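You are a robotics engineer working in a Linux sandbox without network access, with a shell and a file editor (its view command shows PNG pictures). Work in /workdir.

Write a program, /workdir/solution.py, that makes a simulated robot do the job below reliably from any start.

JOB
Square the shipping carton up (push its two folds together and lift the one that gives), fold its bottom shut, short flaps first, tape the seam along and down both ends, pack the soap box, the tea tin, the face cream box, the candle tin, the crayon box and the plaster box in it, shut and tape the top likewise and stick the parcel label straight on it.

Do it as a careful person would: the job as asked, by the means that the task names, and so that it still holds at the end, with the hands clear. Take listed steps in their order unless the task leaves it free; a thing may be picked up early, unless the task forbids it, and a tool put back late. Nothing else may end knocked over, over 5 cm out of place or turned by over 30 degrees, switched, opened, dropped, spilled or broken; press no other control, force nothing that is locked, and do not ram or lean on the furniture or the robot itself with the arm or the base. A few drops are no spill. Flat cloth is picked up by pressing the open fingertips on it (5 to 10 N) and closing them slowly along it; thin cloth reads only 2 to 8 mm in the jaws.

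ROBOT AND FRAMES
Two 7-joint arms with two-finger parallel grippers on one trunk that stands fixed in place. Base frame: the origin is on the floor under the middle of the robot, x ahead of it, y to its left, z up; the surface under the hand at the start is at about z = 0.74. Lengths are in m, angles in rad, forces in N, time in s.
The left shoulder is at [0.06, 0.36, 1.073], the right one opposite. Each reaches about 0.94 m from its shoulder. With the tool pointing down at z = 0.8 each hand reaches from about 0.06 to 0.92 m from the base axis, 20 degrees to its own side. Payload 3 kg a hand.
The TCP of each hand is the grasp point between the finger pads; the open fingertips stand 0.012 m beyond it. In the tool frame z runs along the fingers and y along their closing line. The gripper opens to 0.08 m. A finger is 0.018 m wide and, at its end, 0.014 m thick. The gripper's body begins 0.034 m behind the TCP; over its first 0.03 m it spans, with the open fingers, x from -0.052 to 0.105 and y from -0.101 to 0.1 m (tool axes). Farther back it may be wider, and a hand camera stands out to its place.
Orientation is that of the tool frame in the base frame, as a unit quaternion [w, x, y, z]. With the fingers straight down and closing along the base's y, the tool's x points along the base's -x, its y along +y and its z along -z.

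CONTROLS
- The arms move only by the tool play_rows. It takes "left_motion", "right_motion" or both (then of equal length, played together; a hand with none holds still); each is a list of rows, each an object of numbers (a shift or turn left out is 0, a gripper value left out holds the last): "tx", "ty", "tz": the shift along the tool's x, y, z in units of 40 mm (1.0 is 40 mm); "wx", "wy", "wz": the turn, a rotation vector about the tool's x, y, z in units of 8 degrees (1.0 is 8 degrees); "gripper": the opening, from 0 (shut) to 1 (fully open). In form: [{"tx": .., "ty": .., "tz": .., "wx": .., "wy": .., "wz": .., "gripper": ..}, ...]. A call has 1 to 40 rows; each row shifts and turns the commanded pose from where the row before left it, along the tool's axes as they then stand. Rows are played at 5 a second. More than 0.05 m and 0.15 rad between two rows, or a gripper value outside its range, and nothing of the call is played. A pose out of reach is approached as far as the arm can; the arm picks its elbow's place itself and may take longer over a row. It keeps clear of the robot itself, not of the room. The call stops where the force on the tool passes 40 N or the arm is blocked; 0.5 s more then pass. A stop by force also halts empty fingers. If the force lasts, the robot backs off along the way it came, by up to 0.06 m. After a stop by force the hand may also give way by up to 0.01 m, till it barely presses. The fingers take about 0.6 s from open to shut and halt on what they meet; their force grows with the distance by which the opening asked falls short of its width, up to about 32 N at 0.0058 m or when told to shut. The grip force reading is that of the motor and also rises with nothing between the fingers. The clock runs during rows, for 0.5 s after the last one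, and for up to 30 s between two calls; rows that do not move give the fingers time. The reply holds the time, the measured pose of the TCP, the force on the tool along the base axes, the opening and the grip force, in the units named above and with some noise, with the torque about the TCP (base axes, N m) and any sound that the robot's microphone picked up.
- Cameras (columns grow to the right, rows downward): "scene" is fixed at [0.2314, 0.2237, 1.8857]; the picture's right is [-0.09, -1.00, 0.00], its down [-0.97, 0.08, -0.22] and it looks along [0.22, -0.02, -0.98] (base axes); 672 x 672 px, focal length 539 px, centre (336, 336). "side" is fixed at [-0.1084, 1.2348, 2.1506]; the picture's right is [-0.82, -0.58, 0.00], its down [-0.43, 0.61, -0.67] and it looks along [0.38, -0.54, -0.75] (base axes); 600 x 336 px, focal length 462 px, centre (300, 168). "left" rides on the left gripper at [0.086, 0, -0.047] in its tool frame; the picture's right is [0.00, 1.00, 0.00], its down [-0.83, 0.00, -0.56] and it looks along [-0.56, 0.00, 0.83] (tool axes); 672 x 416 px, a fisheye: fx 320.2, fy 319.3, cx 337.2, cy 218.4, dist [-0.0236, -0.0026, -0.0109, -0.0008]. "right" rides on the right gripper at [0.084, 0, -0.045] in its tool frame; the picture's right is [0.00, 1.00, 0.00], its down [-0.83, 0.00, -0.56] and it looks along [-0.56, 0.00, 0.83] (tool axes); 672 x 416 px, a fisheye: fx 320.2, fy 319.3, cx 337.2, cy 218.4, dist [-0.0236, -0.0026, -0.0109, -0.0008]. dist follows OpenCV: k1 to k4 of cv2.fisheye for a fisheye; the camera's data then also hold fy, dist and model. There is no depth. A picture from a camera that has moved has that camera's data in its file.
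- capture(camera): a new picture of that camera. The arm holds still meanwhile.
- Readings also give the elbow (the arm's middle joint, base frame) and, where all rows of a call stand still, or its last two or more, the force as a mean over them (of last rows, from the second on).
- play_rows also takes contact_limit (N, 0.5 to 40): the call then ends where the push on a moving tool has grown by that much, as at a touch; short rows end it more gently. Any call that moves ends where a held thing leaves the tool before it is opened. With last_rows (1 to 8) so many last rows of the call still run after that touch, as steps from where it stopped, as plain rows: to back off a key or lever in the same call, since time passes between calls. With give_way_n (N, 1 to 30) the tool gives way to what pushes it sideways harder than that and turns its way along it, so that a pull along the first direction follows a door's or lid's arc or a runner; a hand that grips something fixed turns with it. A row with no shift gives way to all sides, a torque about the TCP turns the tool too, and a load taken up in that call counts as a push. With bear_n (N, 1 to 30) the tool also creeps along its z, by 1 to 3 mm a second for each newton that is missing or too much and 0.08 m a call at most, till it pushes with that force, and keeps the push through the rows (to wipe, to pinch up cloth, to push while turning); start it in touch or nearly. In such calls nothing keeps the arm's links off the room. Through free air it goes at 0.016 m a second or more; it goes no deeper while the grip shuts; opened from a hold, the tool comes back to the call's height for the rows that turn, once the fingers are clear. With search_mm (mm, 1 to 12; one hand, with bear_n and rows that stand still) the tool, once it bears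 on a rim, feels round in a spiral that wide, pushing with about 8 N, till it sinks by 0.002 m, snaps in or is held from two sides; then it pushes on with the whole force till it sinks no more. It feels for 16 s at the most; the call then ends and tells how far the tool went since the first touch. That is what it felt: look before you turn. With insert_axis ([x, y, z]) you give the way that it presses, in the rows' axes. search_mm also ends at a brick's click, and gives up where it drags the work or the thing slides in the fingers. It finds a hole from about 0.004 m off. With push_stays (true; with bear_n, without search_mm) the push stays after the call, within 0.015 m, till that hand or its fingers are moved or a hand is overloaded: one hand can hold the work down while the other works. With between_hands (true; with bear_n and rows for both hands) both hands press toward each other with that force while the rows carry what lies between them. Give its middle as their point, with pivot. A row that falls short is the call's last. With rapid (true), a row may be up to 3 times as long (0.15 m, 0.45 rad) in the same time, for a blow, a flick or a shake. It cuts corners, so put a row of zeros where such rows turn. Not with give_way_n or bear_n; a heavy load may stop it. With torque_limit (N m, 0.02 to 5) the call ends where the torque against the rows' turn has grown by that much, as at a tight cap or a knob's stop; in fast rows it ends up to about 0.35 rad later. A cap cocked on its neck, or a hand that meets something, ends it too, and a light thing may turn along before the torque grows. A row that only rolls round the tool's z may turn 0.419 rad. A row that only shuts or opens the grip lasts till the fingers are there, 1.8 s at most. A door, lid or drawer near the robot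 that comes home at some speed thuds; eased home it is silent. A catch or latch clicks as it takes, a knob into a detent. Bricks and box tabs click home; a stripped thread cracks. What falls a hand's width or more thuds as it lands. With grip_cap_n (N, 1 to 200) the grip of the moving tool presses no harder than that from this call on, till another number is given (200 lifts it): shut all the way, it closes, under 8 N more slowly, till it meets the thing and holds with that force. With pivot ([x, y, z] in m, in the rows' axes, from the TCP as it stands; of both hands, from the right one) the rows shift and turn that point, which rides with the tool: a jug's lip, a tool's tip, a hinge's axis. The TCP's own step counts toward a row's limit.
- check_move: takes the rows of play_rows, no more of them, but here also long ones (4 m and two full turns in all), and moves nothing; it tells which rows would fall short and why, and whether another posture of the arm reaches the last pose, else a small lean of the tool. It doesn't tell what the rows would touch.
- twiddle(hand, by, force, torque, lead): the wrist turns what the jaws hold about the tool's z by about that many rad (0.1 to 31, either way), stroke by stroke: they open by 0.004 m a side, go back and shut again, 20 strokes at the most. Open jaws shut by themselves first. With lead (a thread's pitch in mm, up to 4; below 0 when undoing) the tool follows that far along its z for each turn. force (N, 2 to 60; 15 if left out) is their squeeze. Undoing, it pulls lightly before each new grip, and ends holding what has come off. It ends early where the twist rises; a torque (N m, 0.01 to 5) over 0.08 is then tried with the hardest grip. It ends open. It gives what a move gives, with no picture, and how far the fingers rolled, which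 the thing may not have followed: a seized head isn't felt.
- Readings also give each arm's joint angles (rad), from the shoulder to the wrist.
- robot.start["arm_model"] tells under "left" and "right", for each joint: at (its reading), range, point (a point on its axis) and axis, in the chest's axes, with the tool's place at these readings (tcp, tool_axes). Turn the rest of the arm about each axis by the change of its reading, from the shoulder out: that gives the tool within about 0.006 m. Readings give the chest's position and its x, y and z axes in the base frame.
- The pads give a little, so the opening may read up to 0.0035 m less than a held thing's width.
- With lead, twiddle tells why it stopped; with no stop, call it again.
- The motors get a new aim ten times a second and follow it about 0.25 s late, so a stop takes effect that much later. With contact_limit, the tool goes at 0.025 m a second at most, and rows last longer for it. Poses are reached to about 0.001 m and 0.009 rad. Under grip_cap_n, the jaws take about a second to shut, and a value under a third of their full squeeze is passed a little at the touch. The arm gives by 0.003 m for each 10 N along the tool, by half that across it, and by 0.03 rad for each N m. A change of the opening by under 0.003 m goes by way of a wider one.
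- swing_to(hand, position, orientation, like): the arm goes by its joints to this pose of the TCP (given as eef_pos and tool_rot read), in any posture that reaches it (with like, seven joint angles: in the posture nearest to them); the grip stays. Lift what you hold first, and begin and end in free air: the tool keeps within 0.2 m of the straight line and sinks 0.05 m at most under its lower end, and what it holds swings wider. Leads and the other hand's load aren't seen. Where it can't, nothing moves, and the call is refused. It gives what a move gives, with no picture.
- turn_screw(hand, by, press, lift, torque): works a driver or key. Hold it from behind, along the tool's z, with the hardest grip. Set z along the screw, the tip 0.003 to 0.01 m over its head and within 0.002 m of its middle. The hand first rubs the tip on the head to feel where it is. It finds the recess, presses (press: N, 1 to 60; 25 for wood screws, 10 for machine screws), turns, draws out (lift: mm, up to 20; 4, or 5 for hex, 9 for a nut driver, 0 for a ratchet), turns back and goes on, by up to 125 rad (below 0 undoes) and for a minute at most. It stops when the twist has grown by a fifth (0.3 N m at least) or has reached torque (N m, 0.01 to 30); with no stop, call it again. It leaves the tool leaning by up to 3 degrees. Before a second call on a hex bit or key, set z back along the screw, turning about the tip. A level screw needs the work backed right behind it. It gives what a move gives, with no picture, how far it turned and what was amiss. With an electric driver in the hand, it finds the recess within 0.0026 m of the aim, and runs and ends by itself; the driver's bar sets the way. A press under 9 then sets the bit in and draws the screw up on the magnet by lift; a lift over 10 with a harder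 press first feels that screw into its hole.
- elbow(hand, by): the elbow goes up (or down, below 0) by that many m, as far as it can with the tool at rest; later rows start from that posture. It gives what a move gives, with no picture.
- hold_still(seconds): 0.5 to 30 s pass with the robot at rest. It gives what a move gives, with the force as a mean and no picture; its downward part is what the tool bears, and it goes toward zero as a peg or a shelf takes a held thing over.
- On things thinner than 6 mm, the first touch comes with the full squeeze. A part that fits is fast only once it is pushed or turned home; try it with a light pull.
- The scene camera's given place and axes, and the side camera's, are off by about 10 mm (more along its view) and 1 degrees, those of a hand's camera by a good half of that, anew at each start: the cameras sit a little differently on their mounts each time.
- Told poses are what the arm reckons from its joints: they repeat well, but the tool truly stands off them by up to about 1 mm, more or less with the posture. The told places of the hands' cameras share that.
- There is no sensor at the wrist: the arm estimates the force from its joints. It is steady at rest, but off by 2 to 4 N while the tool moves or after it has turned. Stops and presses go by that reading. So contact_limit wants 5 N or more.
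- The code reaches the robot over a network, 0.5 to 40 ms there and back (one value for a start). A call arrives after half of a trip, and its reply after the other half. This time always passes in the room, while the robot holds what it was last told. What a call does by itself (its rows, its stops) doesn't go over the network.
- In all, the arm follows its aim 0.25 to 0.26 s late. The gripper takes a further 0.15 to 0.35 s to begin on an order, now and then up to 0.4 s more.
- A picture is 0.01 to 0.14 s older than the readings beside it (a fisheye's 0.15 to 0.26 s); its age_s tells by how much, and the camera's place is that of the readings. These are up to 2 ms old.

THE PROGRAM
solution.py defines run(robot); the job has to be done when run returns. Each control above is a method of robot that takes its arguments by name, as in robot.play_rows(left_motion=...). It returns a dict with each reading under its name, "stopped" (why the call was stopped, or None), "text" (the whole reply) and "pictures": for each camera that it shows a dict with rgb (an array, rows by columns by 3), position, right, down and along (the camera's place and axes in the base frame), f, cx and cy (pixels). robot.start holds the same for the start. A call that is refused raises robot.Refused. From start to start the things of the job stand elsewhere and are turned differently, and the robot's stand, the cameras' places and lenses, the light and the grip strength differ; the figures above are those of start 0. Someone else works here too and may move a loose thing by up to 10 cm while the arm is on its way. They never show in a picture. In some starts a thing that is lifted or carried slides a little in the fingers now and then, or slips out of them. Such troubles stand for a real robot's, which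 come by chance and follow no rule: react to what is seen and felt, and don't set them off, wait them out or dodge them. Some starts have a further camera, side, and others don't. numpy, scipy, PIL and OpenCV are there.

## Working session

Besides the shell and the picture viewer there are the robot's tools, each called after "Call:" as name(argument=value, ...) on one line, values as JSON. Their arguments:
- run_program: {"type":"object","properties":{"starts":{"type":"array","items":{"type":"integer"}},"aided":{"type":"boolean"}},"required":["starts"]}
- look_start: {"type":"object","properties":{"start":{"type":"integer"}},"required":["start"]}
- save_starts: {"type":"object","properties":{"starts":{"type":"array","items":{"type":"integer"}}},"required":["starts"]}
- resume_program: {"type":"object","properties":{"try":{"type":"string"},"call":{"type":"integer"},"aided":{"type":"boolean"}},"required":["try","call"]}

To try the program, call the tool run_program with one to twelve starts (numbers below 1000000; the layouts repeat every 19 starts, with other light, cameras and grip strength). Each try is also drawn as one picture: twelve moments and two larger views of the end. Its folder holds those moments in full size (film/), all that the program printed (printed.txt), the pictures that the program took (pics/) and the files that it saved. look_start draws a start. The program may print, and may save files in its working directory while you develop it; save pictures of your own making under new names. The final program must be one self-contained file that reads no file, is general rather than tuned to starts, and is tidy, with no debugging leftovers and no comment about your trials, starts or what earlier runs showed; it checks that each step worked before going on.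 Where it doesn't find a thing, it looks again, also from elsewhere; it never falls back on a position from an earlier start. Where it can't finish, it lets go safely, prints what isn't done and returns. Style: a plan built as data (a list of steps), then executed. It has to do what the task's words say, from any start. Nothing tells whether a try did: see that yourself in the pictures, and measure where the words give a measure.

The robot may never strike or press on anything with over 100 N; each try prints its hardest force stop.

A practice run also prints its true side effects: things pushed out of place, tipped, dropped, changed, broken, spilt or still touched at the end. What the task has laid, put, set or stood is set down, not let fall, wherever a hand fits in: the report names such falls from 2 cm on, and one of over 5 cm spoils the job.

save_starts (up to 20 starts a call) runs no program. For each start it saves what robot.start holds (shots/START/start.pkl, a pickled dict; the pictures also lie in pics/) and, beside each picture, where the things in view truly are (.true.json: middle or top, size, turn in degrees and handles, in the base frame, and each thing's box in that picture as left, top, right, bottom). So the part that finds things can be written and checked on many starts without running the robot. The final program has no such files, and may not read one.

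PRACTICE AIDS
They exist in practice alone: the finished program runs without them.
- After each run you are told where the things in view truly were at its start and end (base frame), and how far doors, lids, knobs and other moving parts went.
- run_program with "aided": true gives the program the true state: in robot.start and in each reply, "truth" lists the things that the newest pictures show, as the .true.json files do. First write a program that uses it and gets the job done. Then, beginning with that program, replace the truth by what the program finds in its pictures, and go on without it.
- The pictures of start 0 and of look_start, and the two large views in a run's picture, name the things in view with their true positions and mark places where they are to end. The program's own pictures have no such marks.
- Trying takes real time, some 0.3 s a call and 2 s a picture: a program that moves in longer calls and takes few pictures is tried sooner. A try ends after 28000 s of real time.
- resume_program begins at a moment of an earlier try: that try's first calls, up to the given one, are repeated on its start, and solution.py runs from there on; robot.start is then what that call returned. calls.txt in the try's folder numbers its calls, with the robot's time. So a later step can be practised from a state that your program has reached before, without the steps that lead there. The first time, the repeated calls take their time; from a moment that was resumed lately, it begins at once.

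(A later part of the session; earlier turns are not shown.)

```bash
cd /workdir; cat src/a_base.py src/b_arm.py
```

```text
"""Sets up a flat shipping carton, tapes its bottom, packs it, tapes its top and labels it.

The file has four parts: geometry, motion (Arm, Rig), sight (View, Eyes) and the job, whose
steps are listed in PLAN at the end.  Poses are 4 x 4 matrices in the base frame, lengths are
in metres, and angles are in degrees except for joint angles.
"""
import itertools
import math
from collections import namedtuple

import cv2
import numpy as np
from scipy.ndimage import maximum_filter1d
from scipy.optimize import least_squares
from scipy.spatial.transform import Rotation

# ---------------------------------------------------------------------------- geometry

X, Y, Z = np.eye(3)
HANDS = ("left", "right")
inv, norm = np.linalg.inv, np.linalg.norm


class Trouble(Exception):
    """A step did not come out as it should."""


def vec(*values):
    return np.array(values, float)


def unit(v):
    return v / norm(v, axis=-1, keepdims=True)


def sin(angle):
    return np.sin(np.radians(angle))


def cos(angle):
    return np.cos(np.radians(angle))


def pose(position=(0, 0, 0), rotation=np.eye(3)):
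    matrix = np.eye(4)
    matrix[:3, :3], matrix[:3, 3] = rotation, position
    return matrix


def shift(x=0.0, y=0.0, z=0.0):
    return pose((x, y, z))


def lifted(frame, by):
    return shift(z=by) @ frame


def turn(axis, angle):
    return pose(rotation=cv2.Rodrigues(axis * math.radians(angle))[0])


def level(x, y, z, yaw):
    """An upright frame, turned about the vertical."""
    return shift(x, y, z) @ turn(Z, yaw)


def axes(z, x):
    """The frame with this z axis whose x axis lies nearest to x."""
    z = unit(z)
    x = unit(x - z * (x @ z))
    return pose(rotation=np.column_stack([x, np.cross(z, x), z]))


def yaw_of(frame):
    return math.degrees(math.atan2(frame[1, 0], frame[0, 0]))


def wrap(angle, period=360):
    return (angle + period / 2) % period - period / 2


def apply(frame, points):
    return np.asarray(points) @ frame[:3, :3].T + frame[:3, 3]


def apart(a, b):
    """The distance and the angle between two poses."""
    cosine = (np.trace(a[:3, :3].T @ b[:3, :3]) - 1) / 2
    return norm(a[:3, 3] - b[:3, 3]), math.degrees(math.acos(np.clip(cosine, -1, 1)))


def between(a, b, share):
    swing = Rotation.from_matrix(a[:3, :3].T @ b[:3, :3]).as_rotvec()
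    return pose(a[:3, 3] + share * (b[:3, 3] - a[:3, 3]),
                a[:3, :3] @ Rotation.from_rotvec(swing * share).as_matrix())


def sweep(start, end, step):
    """Evenly spaced values from start to end, no farther apart than step."""
    return np.linspace(start, end, math.ceil(abs(end - start) / step) + 1)


class Box:
    """A solid between two corners of a frame."""

    def __init__(self, frame, low, high):
        low, high = vec(*low), vec(*high)
        self.frame, self.half = frame @ pose((low + high) / 2), np.abs(high - low) / 2

    def local(self, points):
        return (points - self.frame[:3, 3]) @ self.frame[:3, :3]

    def distance(self, points):
        beyond = np.abs(self.local(points)) - self.half
        return norm(np.maximum(beyond, 0), axis=-1) + np.minimum(beyond.max(-1), 0)

    def hides(self, eye, points):
        """Which of the points lie behind this box, as seen from the eye."""
        start, half = self.local(eye), np.maximum(self.half - 0.0012, 0.0002)
        way = self.local(points) - start + 1e-12
        a, b = (-half - start) / way, (half - start) / way
        enters, leaves = np.minimum(a, b).max(-1), np.maximum(a, b).min(-1)
        return (enters < leaves) & (enters < 1) & (leaves > 0)


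class Drum(Box):
    """The upright cylinder inside a box."""

    def distance(self, points):
        local = self.local(points)
        beyond = np.stack([norm(local[..., :2], axis=-1), np.abs(local[..., 2])], -1) - self.half[1:]
        return norm(np.maximum(beyond, 0), axis=-1) + np.minimum(beyond.max(-1), 0)


# ---------------------------------------------------------------------------- the things

TABLE = 0.74
TABLE_DEPTH, TABLE_WIDTH = 0.76, 1.2
TRAY_FLOOR = TABLE + 0.004

# The carton's inside.  Its frames have x along its length and y across it.
LENGTH, WIDTH, HEIGHT, CARD = 0.24, 0.17, 0.102, 0.0035
FLAT_TOP = 0.0125
LABEL_LENGTH, LABEL_WIDTH, FEEDER_TOP = 0.114, 0.076, TABLE + 0.075

# A pair of flaps: their outward direction, their hinges' distance from the middle and height
# over the rim, their length, half their width, and the place of the first of them in SIDES.
Flaps = namedtuple("Flaps", "out hinge height length half first")
SHORT = Flaps(X, (LENGTH + CARD) / 2, -0.004, 0.0855, 0.082, 0)
LONG = Flaps(Y, (WIDTH + CARD) / 2, 0.0, 0.0855, 0.118, 2)
SIDES = ((SHORT, -1), (SHORT, 1), (LONG, -1), (LONG, 1))
UPRIGHT_RIM = TABLE + CARD / 2 + HEIGHT
UPTURNED_RIM = TABLE + LONG.length + HEIGHT
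FLOOR = TABLE + 0.0075


class Carton(namedtuple("Carton", "frame skew upper lower")):
    """The opened carton: the middle of its upper rim, how far it is out of square, and how far
    the upper and lower flaps are folded inward, in the order of SIDES."""

    def panels(self):
        """Wall, upper and lower flap of each side: a frame on its hinge, half its width, its length."""
        across = vec(sin(self.skew), cos(self.skew), 0)
        for (flaps, side), upper, lower in zip(SIDES, self.upper, self.lower):
            out, along = (X, across) if flaps is SHORT else (across, -X)
            wall = self.frame @ pose(side * flaps.hinge * out + flaps.height * Z) @ axes(Z, side * along)
            foot = wall @ shift(z=-HEIGHT - 2 * flaps.height)
            yield foot, SHORT.hinge + LONG.hinge - flaps.hinge, HEIGHT + 2 * flaps.height
            yield wall @ turn(X, -upper), flaps.half, flaps.length
            yield foot @ turn(X, lower - 180), flaps.half, flaps.length

    def boxes(self):
        return [Box(frame, (-half, -CARD / 2, 0), (half, CARD / 2, length)) for frame, half, length in self.panels()]


# The tape gun's frame: the middle of its handle, x toward the roller, z up as it lies.
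GUN_HEIGHT = TABLE + 0.029
ROLL, ROLL_RADIUS, CORE_RADIUS = vec(0.130, 0.026, 0.024), 0.054, 0.037
ROLLER, ROLLER_RADIUS = vec(0.235, -0.033, 0), 0.012
BLADE = vec(0.2255, -0.006, 0)

# What is packed; row and side give its place along and across the carton.
Item = namedtuple("Item", "name colour size round row side")
SOAP = Item("soap box", "yellow", (0.075, 0.048, 0.028), False, -1, -1)
TEA = Item("tea tin", "green", (0.050, 0.050, 0.042), True, 1, 1)
CREAM = Item("face cream box", "pink", (0.048, 0.048, 0.042), False, -1, 1)
CANDLE = Item("candle tin", "purple", (0.052, 0.052, 0.034), True, 0, 1)
CRAYONS = Item("crayon box", "orange", (0.078, 0.045, 0.020), False, 1, -1)
PLASTERS = Item("plaster box", "blue", (0.070, 0.044, 0.026), False, 0, -1)
ITEMS = (SOAP, TEA, CREAM, CANDLE, CRAYONS, PLASTERS)


# ---------------------------------------------------------------------------- motion

TIP, FINGER_WIDTH, FINGER, OPEN = 0.012, 0.018, 0.014, 0.08
DOWN = axes(-Z, -X)
NO_BALLS = np.zeros((0, 4))
ROW_TIME, TOP_SPEED, TOP_SPIN = 0.2, 0.24, 42


def other(hand):
    return HANDS[hand == "left"]


def own_side(hand):
    return 1 if hand == "left" else -1


def beads(a, b, radius):
    """Balls (x, y, z, radius) in a row; the robot and its load are modelled by these."""
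    count = int(norm(np.subtract(a, b)) / radius * 1.2) + 2
    return [(*centre, radius) for centre in np.linspace(a, b, count)]


def placed(frame, balls):
    return np.column_stack([apply(frame, balls[:, :3]), balls[:, 3]])


def clearance(balls, boxes):
    return np.min([(box.distance(balls[..., :3]) - balls[..., 3]).min(-1) for box in boxes], axis=0)


def spacing(one, two):
    a, b = one[..., :, None, :], two[..., None, :, :]
    return (norm(a[..., :3] - b[..., :3], axis=-1) - a[..., 3] - b[..., 3]).min((-1, -2))


def hand_balls(opening=OPEN):
    fingers = [(0, side * (opening / 2 + y), z, radius) for side in (-1, 1)
               for y, z, radius in ((0.007, 0.002, 0.011), (0.016, -0.02, 0.013))]
    return np.array(fingers + beads((0, -0.08, -0.056), (0, 0.08, -0.056), 0.024)
                    + beads((0, -0.075, -0.08), (0, 0.075, -0.08), 0.031)
                    + [(-0.034, 0, -0.064, 0.024), (0.089, 0, -0.057, 0.017), (0.052, 0, -0.082, 0.014)])


def steps(start, path, speed=TOP_SPEED, spin=TOP_SPIN):
    """The poses, one for each row, that lead from start through the path."""
    return [between(a, b, share) for a, b in zip([start, *path], path)
            for share in np.linspace(0, 1, row_count(a, b, speed, spin) + 1)[1:]]


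def row_count(a, b, speed, spin):
    distance, angle = apart(a, b)
    return max(1, math.ceil(max(distance / speed, angle / spin) / ROW_TIME - 1e-6))


class Arm:
    """A model of one arm, to foresee its joints.  Joints come as arrays of n postures by 7."""

    JOINTS = ((0, 0, 0), (0, 0, -90), (0, 0.316, 90), (0.0825, 0, 90),
              (-0.0825, 0.384, -90), (0, 0, 90), (0.088, 0, 90), (0, 0.207, 0))
    EASY = vec(-0.5, 0, 2.2, 0, 1.2)
    LINKS = (beads((0, 0, -0.3), (0, 0, -0.05), 0.07),
             beads((0, 0, -0.07), (0, 0, 0.07), 0.06) + beads((0, -0.07, 0.03), (0, -0.16, 0), 0.06),
             beads((0, 0, -0.14), (0, 0, -0.07), 0.06) + beads((0.03, 0.03, -0.04), (0.08, 0.05, 0), 0.056),
             beads((0, 0, -0.06), (0, 0, 0.06), 0.056) + beads((-0.04, 0.04, 0.03), (-0.0825, 0.1, 0), 0.056),
             beads((0, 0, -0.28), (0, 0, -0.21), 0.056) + beads((0, 0.06, -0.17), (0, 0.085, -0.05), 0.032)
             + beads((0, 0.04, 0), (0, 0.075, 0), 0.058),
             beads((0, 0, -0.01), (0, 0, 0.015), 0.048) + beads((0.088, 0.04, 0), (0.088, -0.015, 0), 0.045),
             beads((0, 0, 0.03), (0, 0, 0.075), 0.043) + beads((0.03, 0.03, 0.082), (0.05, 0.05, 0.082), 0.024))

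    def __init__(self, hand, model, chest):
        self.mirror = m = 1 if hand == "right" else -1
        self.signs = vec(m, 1, m, -1, m, -1, m)
        self.zeros = vec(0, 0, 0, 0, 0, 4, m, 4 - m) * math.pi / 4
        self.low, self.high = np.transpose(model["range"])
        self.shoulder = vec(*chest) + model["point"][0]
        self.offsets = [turn(X, twist) @ shift(a, 0, d) for a, d, twist in self.JOINTS]
        self.shape = np.concatenate([link * (vec(1, 1, m, 1) if k % 2 else vec(1, m, 1, 1))
                                     for k, link in enumerate(self.LINKS)])
        self.owner = [k for k, link in enumerate(self.LINKS) for _ in link]

    def frames(self, joints):
        angles = np.pad(joints * self.signs, ((0, 0), (0, 1))) + self.zeros
        spins = np.tile(np.eye(4), angles.shape + (1, 1))
        spins[..., 0, 0] = spins[..., 1, 1] = np.cos(angles)
        spins[..., 1, 0], spins[..., 0, 1] = np.sin(angles), -np.sin(angles)
        frame = pose(self.shoulder)
        for k, offset in enumerate(self.offsets):
            spins[:, k] = frame = frame @ offset @ spins[:, k]
        return spins

    def balls(self, joints, carried=NO_BALLS):
        """The links, and with them what is carried in the tool's frame."""
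        shape = np.concatenate([self.shape, carried])
        frames = self.frames(joints)[:, self.owner + [7] * len(carried)]
        centres = np.einsum("nkij,kj->nki", frames[..., :3, :3], shape[:, :3]) + frames[..., :3, 3]
        return np.concatenate([centres, np.broadcast_to(shape[:, 3:], centres.shape[:2] + (1,))], -1)

    def margin(self, joints):
        return np.minimum(joints - self.low, self.high - joints).min(-1)

    def follow(self, joints, path):
        """The joints along a path, when they move as little as they can, and the worst miss."""
        trail, miss = [], np.zeros(len(joints))
        for goal in path:
            for _ in range(3):
                frames = self.frames(joints)
                tool, spin = frames[:, 7], frames[:, :7, :3, 2] * self.signs[:, None]
                twist = goal[:3, :3] @ tool[:, :3, :3].transpose(0, 2, 1)
                twist = (twist - twist.transpose(0, 2, 1))[:, (2, 0, 1), (1, 2, 0)] / 2
                error = np.concatenate([goal[:3, 3] - tool[:, :3, 3], twist], 1)
                rates = np.concatenate([np.cross(spin, tool[:, None, :3, 3] - frames[:, :7, :3, 3]), spin], 2)
                for _ in range(2):
                    damped = rates.transpose(0, 2, 1) @ rates + 1e-4 * np.eye(6)
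                    change = (rates @ np.linalg.solve(damped, error[..., None]))[..., 0]
                    rates[(joints + change < self.low) | (joints + change > self.high)] = 0
                change /= np.maximum(1, np.abs(change).max(1, keepdims=True) / 0.4)
                joints = np.clip(joints + change, self.low, self.high)
            miss = np.maximum(miss, norm(error, axis=1))
            trail.append(joints)
        return np.array(trail), miss

    def postures(self, tool):
        """Postures all round the elbow's circle that put the tool at this pose."""
        m, z = self.mirror, tool[:3, 2]
        q7 = np.linspace(self.low[6], self.high[6], 400)
        x6 = -np.cos(q7)[:, None] * tool[:3, 0] + np.sin(m * q7)[:, None] * tool[:3, 1]
        wrist = tool[:3, 3] - 0.207 * z - 0.088 * x6 - self.shoulder
        span, way = norm(wrist, axis=1), unit(wrist)
        upper, fore = math.hypot(0.316, 0.0825), math.hypot(0.384, 0.0825)
        found = []
        with np.errstate(invalid="ignore"):
            at_wrist, at_shoulder = (np.arccos((a * a + span ** 2 - b * b) / (2 * a * span)) + math.asin(0.0825 / a)
                                     for a, b in ((fore, upper), (upper, fore)))
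            aside, ahead = (way * x6).sum(1), way @ z
            for flip in (1, -1):
                q6 = np.arctan2(aside, ahead) + flip * np.arccos(np.cos(at_wrist) / np.hypot(aside, ahead))
                z5 = np.cos(q6)[:, None] * z + np.sin(q6)[:, None] * x6
                z4, z6 = unit(np.cross(way, z5)), np.cross(x6, z)
                z3 = np.cos(at_shoulder)[:, None] * way - np.sin(at_shoulder)[:, None] * np.cross(z4, way)
                q5 = np.arctan2((np.cross(z4, z6) * z5).sum(1), (z4 * z6).sum(1))
                for lean in (1, -1):
                    q1 = np.arctan2(lean * z3[:, 1], lean * z3[:, 0])
                    z2 = np.column_stack([-np.sin(q1), np.cos(q1), 0 * q1])
                    q3 = np.arctan2((np.cross(z2, z4) * z3).sum(1), (z2 * z4).sum(1))
                    found.append(np.column_stack([m * q1, lean * np.arccos(z3[:, 2]), m * q3,
                                                  at_wrist + at_shoulder, m * q5, q6, q7]))
            found = np.concatenate(found)
            return found[(self.margin(found) > 0) & (np.abs(found[:, 2]) < 1.6)]


# How a hand gets somewhere: rows, swings to postures, more rows; the joints foreseen on the way
# and at each pose of the work that follows.
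Way = namedtuple("Way", "strain before swings after trail work")


class Rig:
    """Moves the hands through poses given in the base frame."""

    def __init__(self, robot):
        self.robot, self.reply = robot, robot.start
        self.arms = {h: Arm(h, robot.start["arm_model"][h], robot.start["chest position"]) for h in HANDS}
        self.aim = {hand: self.tool(hand) for hand in HANDS}
        self.load = {hand: NO_BALLS for hand in HANDS}
        self.room = {"table": [Box(shift(z=TABLE), (-0.3, -1, -0.2), (1.3, 1.5, 0))]}
        self.heard = []

    def tool(self, hand):
        w, x, y, z = self.reply[hand + "_tool_rot"]
        return pose(self.reply[hand + "_eef_pos"], Rotation.from_quat([x, y, z, w]).as_matrix())

    def joints(self, hand):
        return np.array([self.reply[hand + "_joint angles"]])

    def force(self, hand):
        return vec(*self.reply[hand + "_force"])

    def torque(self, hand):
        return vec(*self.reply[hand + "_torque"])

    def opening(self, hand):
        return self.reply[hand + "_opening"]

    def boxes(self, but=()):
        return [box for name, boxes in self.room.items() if name not in but for box in boxes]

    def carried(self, hand):
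        return np.concatenate([hand_balls(self.opening(hand)), self.load[hand]])

    def body(self, hand, joints=None):
        return self.arms[hand].balls(self.joints(hand) if joints is None else joints, self.carried(hand))

    def note(self, reply):
        self.reply = reply
        for text in reply["text"].splitlines():
            if text.startswith("heard:"):
                self.heard += text[6:].replace(",", " ").split()

    def wait(self, seconds=0.5):
        self.note(self.robot.hold_still(seconds=seconds))

    def jaws(self, hand, opening):
        self.note(self.robot.play_rows(**{hand + "_motion": [{"gripper": min(opening / OPEN, 1)}]}))
        return self.opening(hand)

    def play(self, poses, jaws=None, **options):
        """Plays a row for each pose.  False if it ended at a touch that was asked for."""
        count = max(map(len, poses.values()))
        for first in range(0, count, 40):
            motions = {}
            for hand, path in poses.items():
                rows = motions[hand + "_motion"] = []
                for k in range(first, min(first + 40, count)):
                    goal = path[min(k, len(path) - 1)]
                    step, self.aim[hand] = inv(self.aim[hand]) @ goal, goal
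                    values = np.r_[step[:3, 3] / 0.04, Rotation.from_matrix(step[:3, :3]).as_rotvec(True) / 8]
                    rows.append(dict(zip(("tx", "ty", "tz", "wx", "wy", "wz"), values.tolist())))
                    if jaws and hand in jaws:
                        rows[-1]["gripper"] = min(jaws[hand] / OPEN, 1)
            self.note(self.robot.play_rows(**motions, **options))
            short = any(apart(self.tool(hand), self.aim[hand])[0] > 0.025 for hand in poses)
            if self.reply["stopped"] or short:
                self.aim.update({hand: self.tool(hand) for hand in poses})
                if "contact_limit" in options:
                    return False
                raise Trouble(self.reply["stopped"] or "an arm fell short of its aim")
        return True

    def go(self, left=None, right=None, speed=TOP_SPEED, spin=TOP_SPIN, jaws=None, **options):
        """Moves straight from pose to pose; two hands keep in step."""
        paths = {hand: list(np.reshape(path, (-1, 4, 4)))
                 for hand, path in zip(HANDS, (left, right)) if path is not None}
        poses = {hand: [self.aim[hand]] for hand in paths}
        for k in range(max(map(len, paths.values()))):
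            legs = {hand: (poses[hand][-1], path[min(k, len(path) - 1)]) for hand, path in paths.items()}
            count = max(row_count(a, b, speed, spin) for a, b in legs.values())
            for hand, (a, b) in legs.items():
                poses[hand] += [between(a, b, (n + 1) / count) for n in range(count)]
        return self.play({hand: path[1:] for hand, path in poses.items()}, jaws, **options)

    def rise(self, *hands, by=0.06, **options):
        self.go(**{hand: shift(z=by) @ self.aim[hand] for hand in hands}, **options)

    def reach(self, left=None, right=None, jaws=None):
        """Brings the hands through free air to where their paths begin, in postures that suit the paths."""
        paths = {hand: list(np.reshape(path, (-1, 4, 4)))
                 for hand, path in zip(HANDS, (left, right)) if path is not None}
        ways = {}
        for hand in [*paths, *paths][:2 * len(paths) - 1]:
            if hand not in ways or ways[other(hand)].strain > 0.1:
                work = ways[other(hand)].work if ways else None if len(paths) == 2 else self.joints(other(hand))
                ways[hand] = self.way(hand, paths[hand], len(paths) == 1, work)
        groups = [tuple(ways)]
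        if len(ways) == 2:
            one, two = (self.body(hand, ways[hand].trail) for hand in HANDS)
            times = np.arange(max(len(one), len(two)))
            together = spacing(one[np.minimum(times, len(one) - 1)], two[np.minimum(times, len(two) - 1)])
            if together.min() < min(0.03, *together[[0, -1]]) - 0.005 or any(w.swings for w in ways.values()):
                left_first = min(spacing(one, two[0]).min(), spacing(one[-1], two).min())
                right_first = min(spacing(one[0], two).min(), spacing(one, two[-1]).min())
                groups = [("left",), ("right",)][::1 if left_first > right_first else -1]
        for hand, way in ways.items():
            if way.strain > 0.6:
                raise Trouble(f"the {hand} arm finds no clear way")
        for group in groups:
            if any(ways[hand].before for hand in group):
                self.play({hand: ways[hand].before for hand in group}, jaws)
            for hand in group:
                for posture in ways[hand].swings:
                    self.swing(hand, posture)
                if ways[hand].after:
                    self.play({hand: ways[hand].after}, jaws)
        for hand, path in paths.items():
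            if apart(self.tool(hand), path[0])[0] > 0.005:
                self.wait()
            if apart(self.tool(hand), path[0])[0] > 0.005:
                self.aim[hand] = self.tool(hand)
                self.go(**{hand: path[0]})

    def swing(self, hand, posture, splits=2):
        """Goes to a posture by the joints, in parts if it is too far for one swing."""
        goal = self.arms[hand].frames(posture[None])[0, 7]
        x, y, z, w = Rotation.from_matrix(goal[:3, :3]).as_quat().tolist()
        try:
            self.note(self.robot.swing_to(hand=hand, position=goal[:3, 3].tolist(), orientation=[w, x, y, z],
                                          like=posture.tolist()))
        except self.robot.Refused as refusal:
            if not splits:
                raise Trouble(str(refusal)) from refusal
            self.swing(hand, (self.joints(hand)[0] + posture) / 2, splits - 1)
            self.swing(hand, posture, splits - 1)
        self.aim[hand] = self.tool(hand) if self.reply["stopped"] else goal
        if self.reply["stopped"]:
            raise Trouble(self.reply["stopped"])

    def strain(self, hand, trail, miss):
        """For each of n trails: 0 if it is followed well clear of the joints' ends and of the room."""
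        arm = self.arms[hand]
        links = arm.balls(trail.reshape(-1, 7))[:, len(arm.LINKS[0]) + 4:]
        room, carton = (clearance(links, boxes).reshape(trail.shape[:2]).min(0)
                        for boxes in (self.boxes(but=("carton",)), self.room.get("carton") or self.room["table"]))
        return (50 * np.maximum(miss - 0.002, 0) + np.maximum(0.1 - arm.margin(trail).min(0), 0)
                + 10 * np.maximum(0.02 - room, 0) + 8 * np.clip(0.015 - carton, 0, 0.03))

    def easiest(self, hand, paths, costs=None):
        """Of several paths, which may have costs of their own, the one that suits the arm best."""
        arm, best = self.arms[hand], (np.inf, None)
        costs = np.add(costs or 0, [apart(self.aim[hand], path[0])[1] / 3000 for path in paths])
        for k in np.argsort(costs):
            ends = arm.postures(paths[k][0]) if costs[k] < best[0] else []
            if len(ends):
                trails = arm.follow(ends[::len(ends) // 20 + 1], steps(paths[k][0], paths[k]))
                best = min(best, (costs[k] + self.strain(hand, *trails).min(), k))
        if best[1] is None:
            raise Trouble(f"the {hand} arm does not reach")
        return paths[best[1]]

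    def crowding(self, hand, balls, alone):
        """0 if the balls, given along a way, keep clear of the room and of a hand that stays."""
        gaps = [clearance(balls[:, -len(self.carried(hand)):], self.boxes())]
        if alone:
            gaps.append(spacing(balls, self.body(other(hand))[0]))
        return 10 * sum(max(min(0.025, *gap[[0, -1]]) - 0.003 - gap.min(), 0) for gap in gaps)

    def jostling(self, hand, work, other_work):
        """0 if, at work, each arm's links keep clear of the other arm and its hand."""
        if other_work is None:
            return 0
        times = np.arange(max(len(work), len(other_work)))
        one, two = (self.body(h, joints)[np.minimum(times, len(joints) - 1)]
                    for h, joints in ((hand, work), (other(hand), other_work)))
        links = len(self.arms[hand].shape)
        gap = spacing(one[:, :links], two).min()
        if len(other_work) > 1:
            gap = min(gap, spacing(one, two[:, :links]).min())
        return min(10 * max(0.02 - gap, 0), 0.4)

    def way(self, hand, path, alone, other_work):
        """The plainest way to the path's beginning that leaves the arm fit for the path."""
        arm, start, goal, now = self.arms[hand], self.aim[hand], path[0], self.joints(hand)
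        marks = np.cumsum([len(steps(a, [b])) for a, b in zip([goal, *path], path)])
        marks, path, best = marks - marks[-1] - 1, steps(goal, path), Way(np.inf, *[None] * 5)
        for route in self.routes(start, goal):
            rows = steps(start, route)
            sweeps = np.array([placed(row, self.carried(hand)) for row in [start, *rows]])
            if self.crowding(hand, sweeps, alone) > min(best.strain, 0.3):
                continue
            trail, miss = arm.follow(now, [start] + rows + path)
            there, work = trail[:len(rows) + 1, 0], trail[marks, 0]
            strain = (self.strain(hand, trail[len(rows) // 3:], miss)[0] + max(abs(there[-1, 2]) - 1.2, 0)
                      + self.crowding(hand, self.body(hand, there), alone) + self.jostling(hand, work, other_work))
            if strain < best.strain - 0.01:
                best = Way(strain, rows, [], [], there, work)
            if strain < 0.03:
                return best
        for lift, tidy in itertools.product((0, 0.08, 0.16), (0, 0.6)):
            up, down = steps(start, [lifted(start, lift)]), steps(lifted(goal, lift), [goal])
            ends = arm.postures(lifted(goal, lift))
            if best.strain < 0.1 or not len(ends):
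                continue
            ends, rising = ends[::len(ends) // 60 + 1], arm.follow(now, up)[0]
            trail, miss = arm.follow(ends, down + path)
            middles = (rising[-1] + ends) / 2
            middles[:, 1:6] += tidy * (Arm.EASY - middles[:, 1:6])
            swings = np.concatenate([np.linspace(rising[-1], middles, 8), np.linspace(middles, ends, 8)[1:]])
            strains = (self.strain(hand, np.concatenate([swings[3:], trail]), miss) + 0.03 + tidy / 30
                       + 0.02 * np.abs(trail[..., 2]).max(0) + 0.005 * norm(ends - now, axis=1))
            for k in np.argsort(strains)[:20]:
                if strains[k] < best.strain - 0.01:
                    there = np.concatenate([now, rising[:, 0], swings[:, k], trail[:len(down), k]])
                    strain = (strains[k] + self.crowding(hand, self.body(hand, there), alone)
                              + self.jostling(hand, trail[marks, k], other_work))
                    if strain < best.strain - 0.01:
                        best = Way(strain, up if lift else [], [middles[k], ends[k]][not tidy:], down, there, trail[marks, k])
        if best.work is None:
            raise Trouble(f"the {hand} arm does not reach")
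        return best

    @staticmethod
    def routes(start, goal):
        """Straight, then ever higher, then drawn in toward the robot; turning either way round."""
        spin = Rotation.from_matrix(goal[:3, :3] @ start[:3, :3].T).as_rotvec(True)[2]
        rounds = [0, -math.copysign(360, spin)][:1 + (abs(spin) > 50)]
        top = max(start[2, 3], goal[2, 3])
        for rise, draw in ((None, 0), (0, 0), (0.07, 0), (0.14, 0), (0.04, 0.12), (0.22, 0)):
            a, b = (end if rise is None else shift(z=top + rise - end[2, 3]) @ end for end in (start, goal))
            for extra in rounds:
                middle = [between(a, b, share) for share in (1 / 3, 2 / 3)]
                middle = [pose(m[:3, 3] - draw * X, turn(Z, extra * (k + 1) / 3)[:3, :3] @ m[:3, :3])
                          for k, m in enumerate(middle) if extra or draw]
                route = [start, a, *middle, b, goal]
                yield [to for at, to in zip(route, route[1:]) if not np.allclose(at, to)] or [goal]
```

```bash
cd /workdir; cat src/c_view.py src/d_find.py src/e_room.py src/f_eyes.py
```

```text
# ---------------------------------------------------------------------------- sight

# Colours as log(red / green) and log(blue / green), less the same for the table's wood.
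COLOURS = {"wood": (0, 0), "grey": (-0.23, 0.37), "yellow": (-0.05, -0.62), "green": (-0.9, -0.03),
           "pink": (0.15, 0.48), "purple": (0.1, 0.95), "orange": (0.3, -0.5), "blue": (-0.7, 0.75)}


class View:
    """One picture of a hand's fisheye camera."""

    def __init__(self, picture, hand, robot_balls):
        self.hand, self.lens = hand, picture
        self.told = self.frame = pose(picture["position"]) @ axes(vec(*picture["along"]), vec(*picture["right"]))
        self.centre, self.focal = vec(picture["cx"], picture["cy"]), vec(picture["f"], picture["fy"])
        self.light = np.log(picture["rgb"].astype("f4") + 8)
        rows, columns = self.light.shape[:2]
        pixels = np.stack(np.meshgrid(np.arange(2, columns, 4), np.arange(2, rows, 4)), -1)
        rays, clear = self.rays(pixels), norm(pixels - self.centre, axis=-1) < 330
        for ball in robot_balls:
            way = ball[:3] - self.eye
            if norm(way) > ball[3] + 0.02:
                clear &= rays @ way < math.sqrt(way @ way - ball[3] ** 2)
        clear[[0, -1]] = False
        self.clear = cv2.resize(clear.astype("f4"), (columns, rows), interpolation=cv2.INTER_NEAREST)
        smooth = cv2.GaussianBlur(self.light, (0, 0), 0.9)
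        self.slopes = [cv2.Sobel(smooth, -1, 1 - k, k) / 8 for k in (0, 1)]
        self.masks = {}

    @property
    def eye(self):
        return self.frame[:3, 3]

    def correct(self, mount, wood):
        """Allows for how the camera sits on its mount, and sorts the pixels by colour."""
        self.frame = self.told @ mount
        light = cv2.GaussianBlur(self.light, (0, 0), 0.8) - wood
        tint, shade = light[..., ::2] - light[..., 1:2], light.mean(-1)
        nearest = np.argmin([((tint - colour) ** 2).sum(-1) for colour in COLOURS.values()], axis=0)
        masks = {name: nearest == k for k, name in enumerate(COLOURS)}
        sample = (self.clear > 0) & (masks["wood"] | (masks["wood"].mean() < 0.03))
        shade -= np.median(shade[sample])
        masks["white"], masks["dark"] = masks["grey"] & (shade > 0.15), masks["grey"] & (shade <= 0.15)
        self.masks = {name: mask.astype("f4") for name, mask in masks.items()}
        return self

    def bent(self, angle):
        return 1 + sum(k * angle ** (2 * n + 2) for n, k in enumerate(self.lens["dist"]))

    def pixels(self, points):
        local = (points - self.eye) @ self.frame[:3, :3]
        aside = norm(local[..., :2], axis=-1, keepdims=True) + 1e-12
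        angle = np.minimum(np.arctan2(aside, local[..., 2:]), 1.4)
        return self.centre + self.focal * local[..., :2] / aside * angle * self.bent(angle)

    def rays(self, pixels):
        aside = (pixels - self.centre) / self.focal + 1e-9
        angle = seen = norm(aside, axis=-1, keepdims=True)
        for _ in range(6):
            angle = np.minimum(seen / self.bent(angle), 1.4)
        return np.concatenate([aside / seen * np.sin(angle), np.cos(angle)], -1) @ self.frame[:3, :3].T

    def sees(self, points, solids=()):
        seen = sample(self.clear, self.pixels(points)) > 0.9
        for solid in solids:
            seen &= ~solid.hides(self.eye, points)
        return seen

    def edge(self, pixels, normals):
        """From 0 to 1, how clearly an edge with the row's normal runs through each pixel."""
        right, down = (sample(slope, pixels) for slope in self.slopes)
        a, b = normals.T[:, :, None, None]
        step = np.maximum(norm(a * right + b * down, axis=-1) - 2 * norm(b * right - a * down, axis=-1), 0)
        return step / (step + 0.04)

    def across(self, pieces):
        """Where the pieces of an edge lie in the picture, and their normals there."""
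        ends = self.pixels(pieces)
        return ends.mean(1), unit(ends[:, 1] - ends[:, 0])[:, ::-1] * (-1, 1)

    def along(self, pieces):
        """How clearly an edge runs along each piece, within a pixel."""
        if not len(pieces):
            return []
        pixels, normals = self.across(pieces)
        return self.edge(pixels[:, None] + normals[:, None] * [[-1], [0], [1]], normals).max(1)


def sample(image, pixels):
    grid = np.float32(pixels if pixels.ndim == 3 else pixels[None])
    return cv2.remap(image, grid, None, cv2.INTER_LINEAR).reshape(pixels.shape[:-1] + image.shape[2:])


def oblong(x0, y0, x1, y1, z=0.0):
    return np.array([(x0, y0, z), (x1, y0, z), (x1, y1, z), (x0, y1, z)], float)


def disc(centre, radius):
    return centre + radius * np.array([(cos(a), sin(a), 0) for a in range(0, 360, 10)])


def line(a, b, step=0.005):
    """A straight edge, cut into short pieces."""
    points = np.linspace(a, b, math.ceil(norm(np.subtract(a, b)) / step - 1e-6) + 1)
    return np.stack([points[:-1], points[1:]], 1)


def outline(corners, step=0.005):
    return np.concatenate([line(a, b, step) for a, b in zip(corners, np.roll(corners, -1, 0))])


def fit(views, model, values, spans, rounds=(1, 0.35, 0.12, 0.04)):
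    """Lays a model's edges on the pictures' edges; returns the values and how well they lie.

    model(*values) gives the pieces of its edges and the solids that may hide them.
    """
    values, spans = vec(*values), vec(*spans)
    ticks = np.linspace(-1, 1, {1: 41, 2: 21, 3: 13, 4: 7}[len(values)])
    grid, middle, quality = np.array(list(itertools.product(ticks, repeat=len(values)))), 60, 0.0
    for share in rounds:
        pieces, solids = model(*values)
        nudged = [model(*(values + nudge))[0].mean(1) for nudge in np.diag(spans * share / 100)]
        score, count = np.zeros(len(grid)), 0
        for view in views:
            seen = view.sees(pieces.mean(1), solids)
            if not seen.any():
                continue
            pixels, normals = view.pixels(pieces[seen].mean(1)), view.across(pieces[seen])[1]
            rates = np.array([100 * ((view.pixels(n[seen]) - pixels) * normals).sum(1) for n in nudged])
            reach = np.abs(rates).sum(0) + 1e-6
            offsets = reach[:, None, None] * np.linspace(-1, 1, 2 * middle + 1)[:, None]
            edges = view.edge(pixels[:, None] + normals[:, None] * offsets, normals)
            edges = maximum_filter1d(edges, 2 * (middle // len(ticks) // 2) + 1, axis=1)
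            index = np.rint(middle * (1 + grid @ rates / reach)).astype(int)
            score += edges[np.arange(len(edges)), index].sum(1)
            count += len(edges)
        if count:
            values, quality = values + grid[score.argmax()] * spans * share, score.max() / count
    return values, quality


def fit_frame(views, frame, pieces, solids=(), reach=0.012, angle=5):
    """fit for a rigid thing that may have slid and turned on the table."""
    def model(x, y, yaw):
        placed = level(x, y, frame[2, 3], yaw)
        return apply(placed, pieces), [Box(placed @ s.frame, -s.half, s.half) for s in solids]

    (x, y, yaw), quality = fit(views, model, (*frame[:2, 3], yaw_of(frame)), (reach, reach, angle))
    return level(x, y, frame[2, 3], yaw), quality


class TopView:
    """The pictures laid onto a level plane."""

    def __init__(self, views, z, low=(0.1, -0.75), high=(1.1, 0.85), cell=0.004):
        self.views, self.z, self.cell = views, z, cell
        self.xs, self.ys = (np.arange(a, b, cell) for a, b in zip(low, high))
        self.points = np.stack(np.broadcast_arrays(self.xs, self.ys[:, None], z), -1)
        self.pixels = [view.pixels(self.points) for view in views]
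        self.weights = [(sample(view.clear, pixels) > 0.9) / norm(self.points - view.eye, axis=-1) ** 6
                        for view, pixels in zip(views, self.pixels)]

    def blend(self, layers):
        return np.float32(sum(w * layer for w, layer in zip(self.weights, layers)) / (sum(self.weights) + 1e-9))

    def colour(self, name):
        return self.blend(sample(view.masks[name], pixels) for view, pixels in zip(self.views, self.pixels))

    def strokes(self):
        """The edges, as the cosine and sine of twice their normals' angle."""
        layers = []
        for view, pixels in zip(self.views, self.pixels):
            shade = cv2.GaussianBlur(sample(view.light.mean(-1), pixels), (0, 0), 0.7)
            slope = (cv2.Sobel(shade, -1, 1, 0) + 1j * cv2.Sobel(shade, -1, 0, 1)) / 8
            layers.append(slope ** 2 / (np.abs(slope) ** 2 + 0.02 ** 2))
        parts = [self.blend(part(layer) for layer in layers) for part in (np.real, np.imag)]
        return [part - cv2.GaussianBlur(part, (0, 0), 5) for part in parts]

    def search(self, layers, kernels, yaws):
        """The frame at which kernels(yaw) agree best with the layers, and how well."""
        best = (None, -np.inf)
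        for yaw in yaws:
            score = sum(cv2.filter2D(layer, -1, kernel, borderType=cv2.BORDER_CONSTANT)
                        for layer, kernel in zip(layers, kernels(yaw)))
            row, column = np.unravel_index(score.argmax(), score.shape)
            if score[row, column] > best[1]:
                best = level(self.xs[column], self.ys[row], self.z, yaw), score[row, column]
        return best

    def find_patches(self, patches, yaws):
        """Searches for a pattern of (colour, weight, polygon); it scores each colour's share."""
        size = int(max(norm(shape[:, :2], axis=1).max() for _, _, shape in patches) / self.cell) + 2
        names = sorted({name for name, _, _ in patches})

        def kernels(yaw):
            drawn = {name: np.zeros((2 * size + 1,) * 2, "f4") for name in names}
            for name, weight, shape in patches:
                corners = np.int32(16 * (apply(turn(Z, yaw), shape)[:, :2] / self.cell + size))
                patch = cv2.fillPoly(np.zeros_like(drawn[name]), [corners], 1, shift=4)
                drawn[name] += weight * patch / patch.sum()
            return drawn.values()

        return self.search([self.colour(name) for name in names], kernels, yaws)

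    def find_edges(self, pieces, yaws):
        size = int(norm(pieces[..., :2], axis=-1).max() / self.cell) + 3

        def kernels(yaw):
            turned = apply(turn(Z, yaw), pieces)
            columns, rows = np.rint(turned.mean(1)[:, :2] / self.cell + size).astype(int).T
            along = unit(turned[:, 1] - turned[:, 0])
            drawn = np.zeros((2 * size + 1,) * 2, "c8")
            drawn[rows, columns] = -(along[:, 0] + 1j * along[:, 1]) ** 2 / len(pieces)
            return [cv2.GaussianBlur(part.copy(), (0, 0), 0.6) for part in (drawn.real, drawn.imag)]

        return self.search(self.strokes(), kernels, yaws)


def wood_colour(views):
    light = np.concatenate([view.light[view.clear > 0][::7] for view in views])
    warmth = light[:, 0] - light[:, 2]
    return np.median(light[warmth > np.percentile(warmth, 85) - 0.2], axis=0)


def camera_mounts(views):
    """How each hand's camera sits off its told place: rays to the same spot have to meet."""
    top, spots = TopView(views, TABLE + 0.04, (0.2, -0.65), (1.05, 0.8), 0.0012), []
    for view, pixels in zip(views, top.pixels):
        shade = cv2.normalize(np.exp(view.light.mean(-1) / 2), None, 0, 255, cv2.NORM_MINMAX)
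        clear = sample(cv2.erode(view.clear, np.ones((13, 13))), pixels)
        keys, looks = cv2.SIFT_create(1500, contrastThreshold=0.02).detectAndCompute(
            np.uint8(sample(shade, pixels)), np.uint8(clear))
        points = sample(np.float32(top.points), np.array([key.pt for key in keys]) - 0.25)
        spots.append((unit(points - view.eye) @ view.frame[:3, :3], looks))
    pairs = np.unique([(i, j, *spots[i][0][best.queryIdx], *spots[j][0][best.trainIdx])
                       for i, j in itertools.combinations(range(len(views)), 2)
                       for best, second in cv2.BFMatcher().knnMatch(spots[i][1], spots[j][1], k=2)
                       if best.distance < 0.72 * second.distance], axis=0)

    def mounts(values):
        return {hand: pose(v[:3], Rotation.from_rotvec(v[3:]).as_matrix())
                for hand, v in zip(HANDS, values.reshape(2, 6))}

    def meeting(values, pairs):
        """By how many pixels each pair of rays miss each other, and at what height."""
        mount = mounts(values)
        frames = np.array([view.told @ mount[view.hand] for view in views])
        one, two = frames[pairs[:, :2].astype(int).T]
        a = np.einsum("nij,nj->ni", one[:, :3, :3], pairs[:, 2:5])
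        b = np.einsum("nij,nj->ni", two[:, :3, :3], pairs[:, 5:])
        base, normal = two[:, :3, 3] - one[:, :3, 3], np.cross(a, b)
        far_a, far_b = ((np.cross(base, ray) * normal).sum(1) / (normal ** 2).sum(1) for ray in (b, a))
        miss = views[0].focal[0] * (base * unit(normal)).sum(1) / np.hypot(far_a, far_b)
        return miss, one[:, 2, 3] + far_a * a[:, 2]

    values, usual = np.zeros(12), np.tile([0.006] * 3 + [0.008] * 3, 2)
    miss, height = meeting(values, pairs)
    pairs = pairs[(np.abs(miss) < 20) & (height > TABLE - 0.06) & (height < TABLE + 0.3)]
    if len(pairs) < 60:
        raise Trouble("the pictures show too little to set the hands' cameras by")
    for leeway in (4, 1, 0.4):
        values = least_squares(lambda v: np.r_[meeting(v, pairs)[0], 0.4 * v / usual], values,
                               loss="cauchy", f_scale=leeway, x_scale=usual).x
    return mounts(values)


def around(frame, reach):
    return {"low": frame[:2, 3] - reach, "high": frame[:2, 3] + reach}


def table_area(table):
    return {"low": apply(table, (-0.03, -TABLE_WIDTH, 0))[:2], "high": apply(table, (TABLE_DEPTH, 0.02, 0))[:2]}


def find_table(top):
    """The frame at the table's near left corner."""
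    wood = top.colour("wood")

    def rise(profile):
        return np.convolve(profile, [1] * 8 + [-1] * 8, "same")

    ahead = rise(wood[np.abs(top.ys) < 0.4].mean(0))[top.xs < 0.6]
    aside = rise(wood[:, np.abs(top.xs - 0.6) < 0.15].mean(1))
    sides = np.interp(top.ys - TABLE_WIDTH, top.ys, aside) - aside
    return shift(top.xs[ahead.argmax()], top.ys[np.where(top.ys > 0.35, sides, 0).argmax()], TABLE)


def find_tray(views, items):
    middle = pose(np.mean([place[:3, 3] for place in items], axis=0))
    inner, outer = oblong(-0.16, -0.095, 0.16, 0.095), oblong(-0.18, -0.115, 0.18, 0.115)
    frame, _ = TopView(views, TRAY_FLOOR, **around(middle, 0.22)).find_patches(
        [("wood", -3, inner), ("wood", 2, outer), ("grey", 0.5, inner), *((item.colour, 4, inner) for item in ITEMS)],
        range(0, 180, 4))
    return frame


def find_leaflet(top):
    """The middle of the leaflet's foot, with x pointing under it."""
    frame, score = top.find_patches([("grey", 1, oblong(0, -0.21, 0.02, 0.21)),
                                     ("white", 0.5, oblong(0, -0.21, 0.15, 0.21)),
                                     ("wood", 1, oblong(-0.02, -0.21, 0, 0.21))], range(-30, 31, 2))
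    return frame if score > 1.5 else None


GUN_EDGES = np.concatenate([outline(disc(ROLL, ROLL_RADIUS)), outline(disc(ROLL, CORE_RADIUS)),
                            *(line((-0.06, y, z), (0.055, y, z), 0.003)
                              for y in (-0.011, 0.011) for z in (-0.017, 0.017)),
                            line((-0.06, -0.011, 0.017), (-0.06, 0.011, 0.017), 0.002)])
GUN_SOLIDS = [Box(pose(), (-0.06, -0.011, -0.017), (0.06, 0.011, 0.017)),
              Box(pose(ROLL), (-0.04, -0.04, -0.048), (0.04, 0.04, 0))]


def find_gun(views, **area):
    top = TopView(views, GUN_HEIGHT + 0.02, **area)
    frame, score = top.find_patches([("blue", 1, disc(ROLL, CORE_RADIUS)), ("orange", 2, disc(ROLL, ROLL_RADIUS)),
                                     ("orange", -1, disc(ROLL, CORE_RADIUS)),
                                     ("blue", 1, oblong(-0.06, -0.011, 0.06, 0.011))], range(0, 360, 4))
    if score < 1.6:
        return None
    frame[2, 3] = GUN_HEIGHT
    return fit_frame(views, frame, GUN_EDGES, GUN_SOLIDS)[0]


def find_label(views, z=FEEDER_TOP, **area):
    """The label's middle, with x along it and pointing away from the robot."""
    a, b = LABEL_LENGTH / 2, LABEL_WIDTH / 2
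    paper = oblong(-a, -b, a, b)
    frame, score = TopView(views, z, **area).find_patches(
        [("white", 2, paper), ("white", -1.7, oblong(-a - 0.014, -b - 0.014, a + 0.014, b + 0.014))],
        range(-90, 90, 6))
    return fit_frame(views, frame, outline(paper, 0.003), reach=0.008)[0] if score > 0.45 else None


def flat_edges():
    """The flat carton from above, in the frame of the long wall that lies on the table."""
    left, joint, right = -LENGTH / 2, WIDTH - LENGTH / 2, WIDTH + LENGTH / 2
    pieces = []
    for flaps, a, b, z in ((SHORT, left, joint, 0.007), (LONG, joint, right, FLAT_TOP)):
        crease = HEIGHT / 2 + flaps.height
        edge = crease + flaps.length
        pieces += [line((a, y, z), (b, y, FLAT_TOP)) for y in (-edge, -crease, crease, edge)]
        pieces += [line((a, -edge, z), (a, edge, z)), line((b, -edge, FLAT_TOP), (b, edge, FLAT_TOP))]
    return np.concatenate(pieces)


def find_flat(views, **area):
    frame = TopView(views, TABLE + 0.011, cell=0.003, **area).find_edges(flat_edges(), range(0, 360, 2))[0]
    frame[2, 3] = TABLE
    frame, quality = fit_frame(views, frame, flat_edges(), reach=0.008, angle=2.5)
    return frame if quality > 0.2 else None


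def panel_edges(panels, step, creases=True):
    faces = (-CARD / 2, CARD / 2) if step < 0.02 else (0,)
    return np.concatenate([apply(frame @ turn(X, 90), line(corners[k - 1], corners[k], step))
                           for frame, half, length in panels for z in faces
                           for corners in [oblong(-half, 0, half, length, z)] for k in range(4) if creases or k != 1])


def carton_edges(carton, step):
    """The flaps' outlines and the walls' corners; a crease shows only once it is bent."""
    panels = list(carton.panels())
    flaps = zip(panels[1::3] + panels[2::3], [*carton.upper, *carton.lower])
    return np.concatenate([panel_edges([panel], step, abs(angle) > 15) for panel, angle in flaps]
                          + [apply(frame, line((x, 0, 0), (x, 0, length), step))
                             for frame, half, length in panels[::3] for x in (-half, half)])


def fit_carton(views, carton, spans, step, rounds):
    def moved(x, y, yaw, skew=carton.skew):
        frame = pose(carton.frame[:3, 3] + (x, y, 0), turn(Z, yaw)[:3, :3] @ carton.frame[:3, :3])
        return carton._replace(frame=frame, skew=skew)

    def model(*values):
        return carton_edges(moved(*values), step), moved(*values).boxes()

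    values, quality = fit(views, model, (0, 0, 0, carton.skew)[:len(spans)], spans, rounds)
    return moved(*values), quality


def fit_flaps(views, carton):
    """The angle of each upper flap at which most of its outline shows."""
    upper = list(carton.upper)

    def support(k, angle):
        trial = carton._replace(upper=upper[:k] + [angle] + upper[k + 1:])
        pieces = panel_edges([list(trial.panels())[3 * k + 1]], 0.008, False)
        edges = np.concatenate([view.along(pieces[view.sees(pieces.mean(1), trial.boxes())]) for view in views])
        return (edges.sum() + 4) / (len(edges) + 20) - min(abs(angle - carton.upper[k]) / 200, 0.17)

    for k in (2, 3, 0, 1):
        if k < 2 and min(upper[2:]) > 70:
            return carton._replace(upper=(90,) * 4)
        upper[k] = max(range(-70, 91, 2), key=lambda angle: support(k, angle))
    return carton._replace(upper=upper)


def find_carton(views, guess):
    starts = [guess._replace(frame=shift(x, y) @ guess.frame) for x in sweep(-0.1, 0.1, 0.05) for y in sweep(-0.1, 0.1, 0.05)]
    rough = sorted((fit_carton(views, start, (0.03, 0.03, 12), 0.025, (1,)) for start in starts), key=lambda f: -f[1])
    carton, _ = max((fit_carton(views, c, (0.012, 0.012, 4, 8), 0.012, (1, 0.4)) for c, _ in rough[:3]), key=lambda f: f[1])
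    if carton.frame[2, 2] > 0.5:
        carton = fit_flaps(views, carton)
    carton, quality = fit_carton(views, carton, (0.004, 0.004, 1.5, 2), 0.008, (1, 0.35, 0.12))
    return carton if quality > 0.33 else None


def item_edges(item):
    a, b, height = vec(*item.size) * (0.5, 0.5, 1)
    foot = disc(vec(0, 0, 0), a) if item.round else oblong(-a, -b, a, b)
    uprights = [line(corner, corner + height * Z) for corner in foot if not item.round]
    return np.concatenate([outline(foot), outline(foot + height * Z), *uprights])


def find_item(item, views, **area):
    """The middle of the item's foot: the patch of its colour that its edges fit best."""
    length, width, height = item.size
    top = TopView(views, TRAY_FLOOR + height / 2, cell=0.002, **area)
    mask = cv2.morphologyEx(np.uint8(top.colour(item.colour) > 0.5), cv2.MORPH_CLOSE, np.ones((3, 3)))
    solid = Box(pose(), vec(-length, -width, 0) * (0.5 - 0.1 * item.round), vec(length, width, 0) * (0.5 - 0.1 * item.round) + height * Z)
    fits = [(None, 0.4)]
    for contour in cv2.findContours(mask, cv2.RETR_EXTERNAL, cv2.CHAIN_APPROX_SIMPLE)[0]:
        hull = cv2.moments(cv2.convexHull(contour))
        if 0.45 < hull["m00"] * top.cell ** 2 / (length * width) < 3.5:
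            x, y = area["low"] + vec(hull["m10"], hull["m01"]) / hull["m00"] * top.cell
            for yaw in [0] if item.round else range(0, 90 if length == width else 180, 18):
                fits.append(fit_frame(views, level(x, y, TRAY_FLOOR, yaw), item_edges(item), [solid], 0.01, 10))
    return max(fits, key=lambda found: found[1])[0]


def furniture(table):
    """The table, the robot's stand, the rack at the table's right end and the shelf over its far side."""
    return {"table": [Box(table, (0, 0.6, -0.1), (0.8, -TABLE_WIDTH, 0))],
            "stand": [Box(pose(), (-0.2, -0.05, 0.7), (-0.11, 0.05, 2)), Box(pose(), (-0.3, -0.5, 0), (0.17, 0.5, TABLE))],
            "rack": [Box(table, (-1, -TABLE_WIDTH - 0.02, -0.7), (0.8, -2, 1.3))],
            "shelf": [Box(table, (0.58, 1, 0.56), (1, -2, 0.9))]}


def tray_boxes(tray):
    return [Box(shift(z=TABLE - tray[2, 3]) @ tray, (-0.162, -0.097, 0), (0.162, 0.097, 0.016))]


def item_boxes(places):
    return [(Drum if item.round else Box)(place, vec(*item.size) * (-0.5, -0.5, 0), vec(*item.size) * (0.5, 0.5, 1))
            for item, place in places.items()]


def leaflet_boxes(leaflet):
    return [Box(leaflet @ turn(Y, 20), (0, -0.215, 0), (0.18, 0.215, 0.283))]


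def gun_boxes(gun):
    return [Box(gun, (-0.06, -0.012, -0.029), (0.08, 0.012, 0.018)),
            Drum(gun, (0.076, -0.028, -0.029), (0.184, 0.08, 0.029)),
            Box(gun, (0.17, -0.046, -0.029), (0.248, 0, 0.029))]


def feeder_boxes(label):
    return [Box(label, (-0.034, -0.06, TABLE - FEEDER_TOP), (0.085, 0.06, 0)),
            Box(label, (-LABEL_LENGTH / 2, -LABEL_WIDTH / 2, -0.003), (0, LABEL_WIDTH / 2, 0.001))]


class Eyes:
    """Takes pictures with the hands' cameras."""

    def __init__(self, rig):
        self.rig, self.mounts, self.wood = rig, None, None

    def take(self, hands=HANDS):
        self.rig.wait()
        balls = np.concatenate([self.rig.body(hand)[0] for hand in HANDS])
        return [View(self.rig.robot.capture(camera=hand)["pictures"][hand], hand, balls) for hand in hands]

    def corrected(self, views):
        return [view.correct(self.mounts[view.hand], self.wood) for view in views]

    def calibrate(self, views):
        self.mounts, self.wood = camera_mounts(views), wood_colour(views)
        return self.corrected(views)

    def snap(self, *hands):
        return self.corrected(self.take(hands or HANDS))
```

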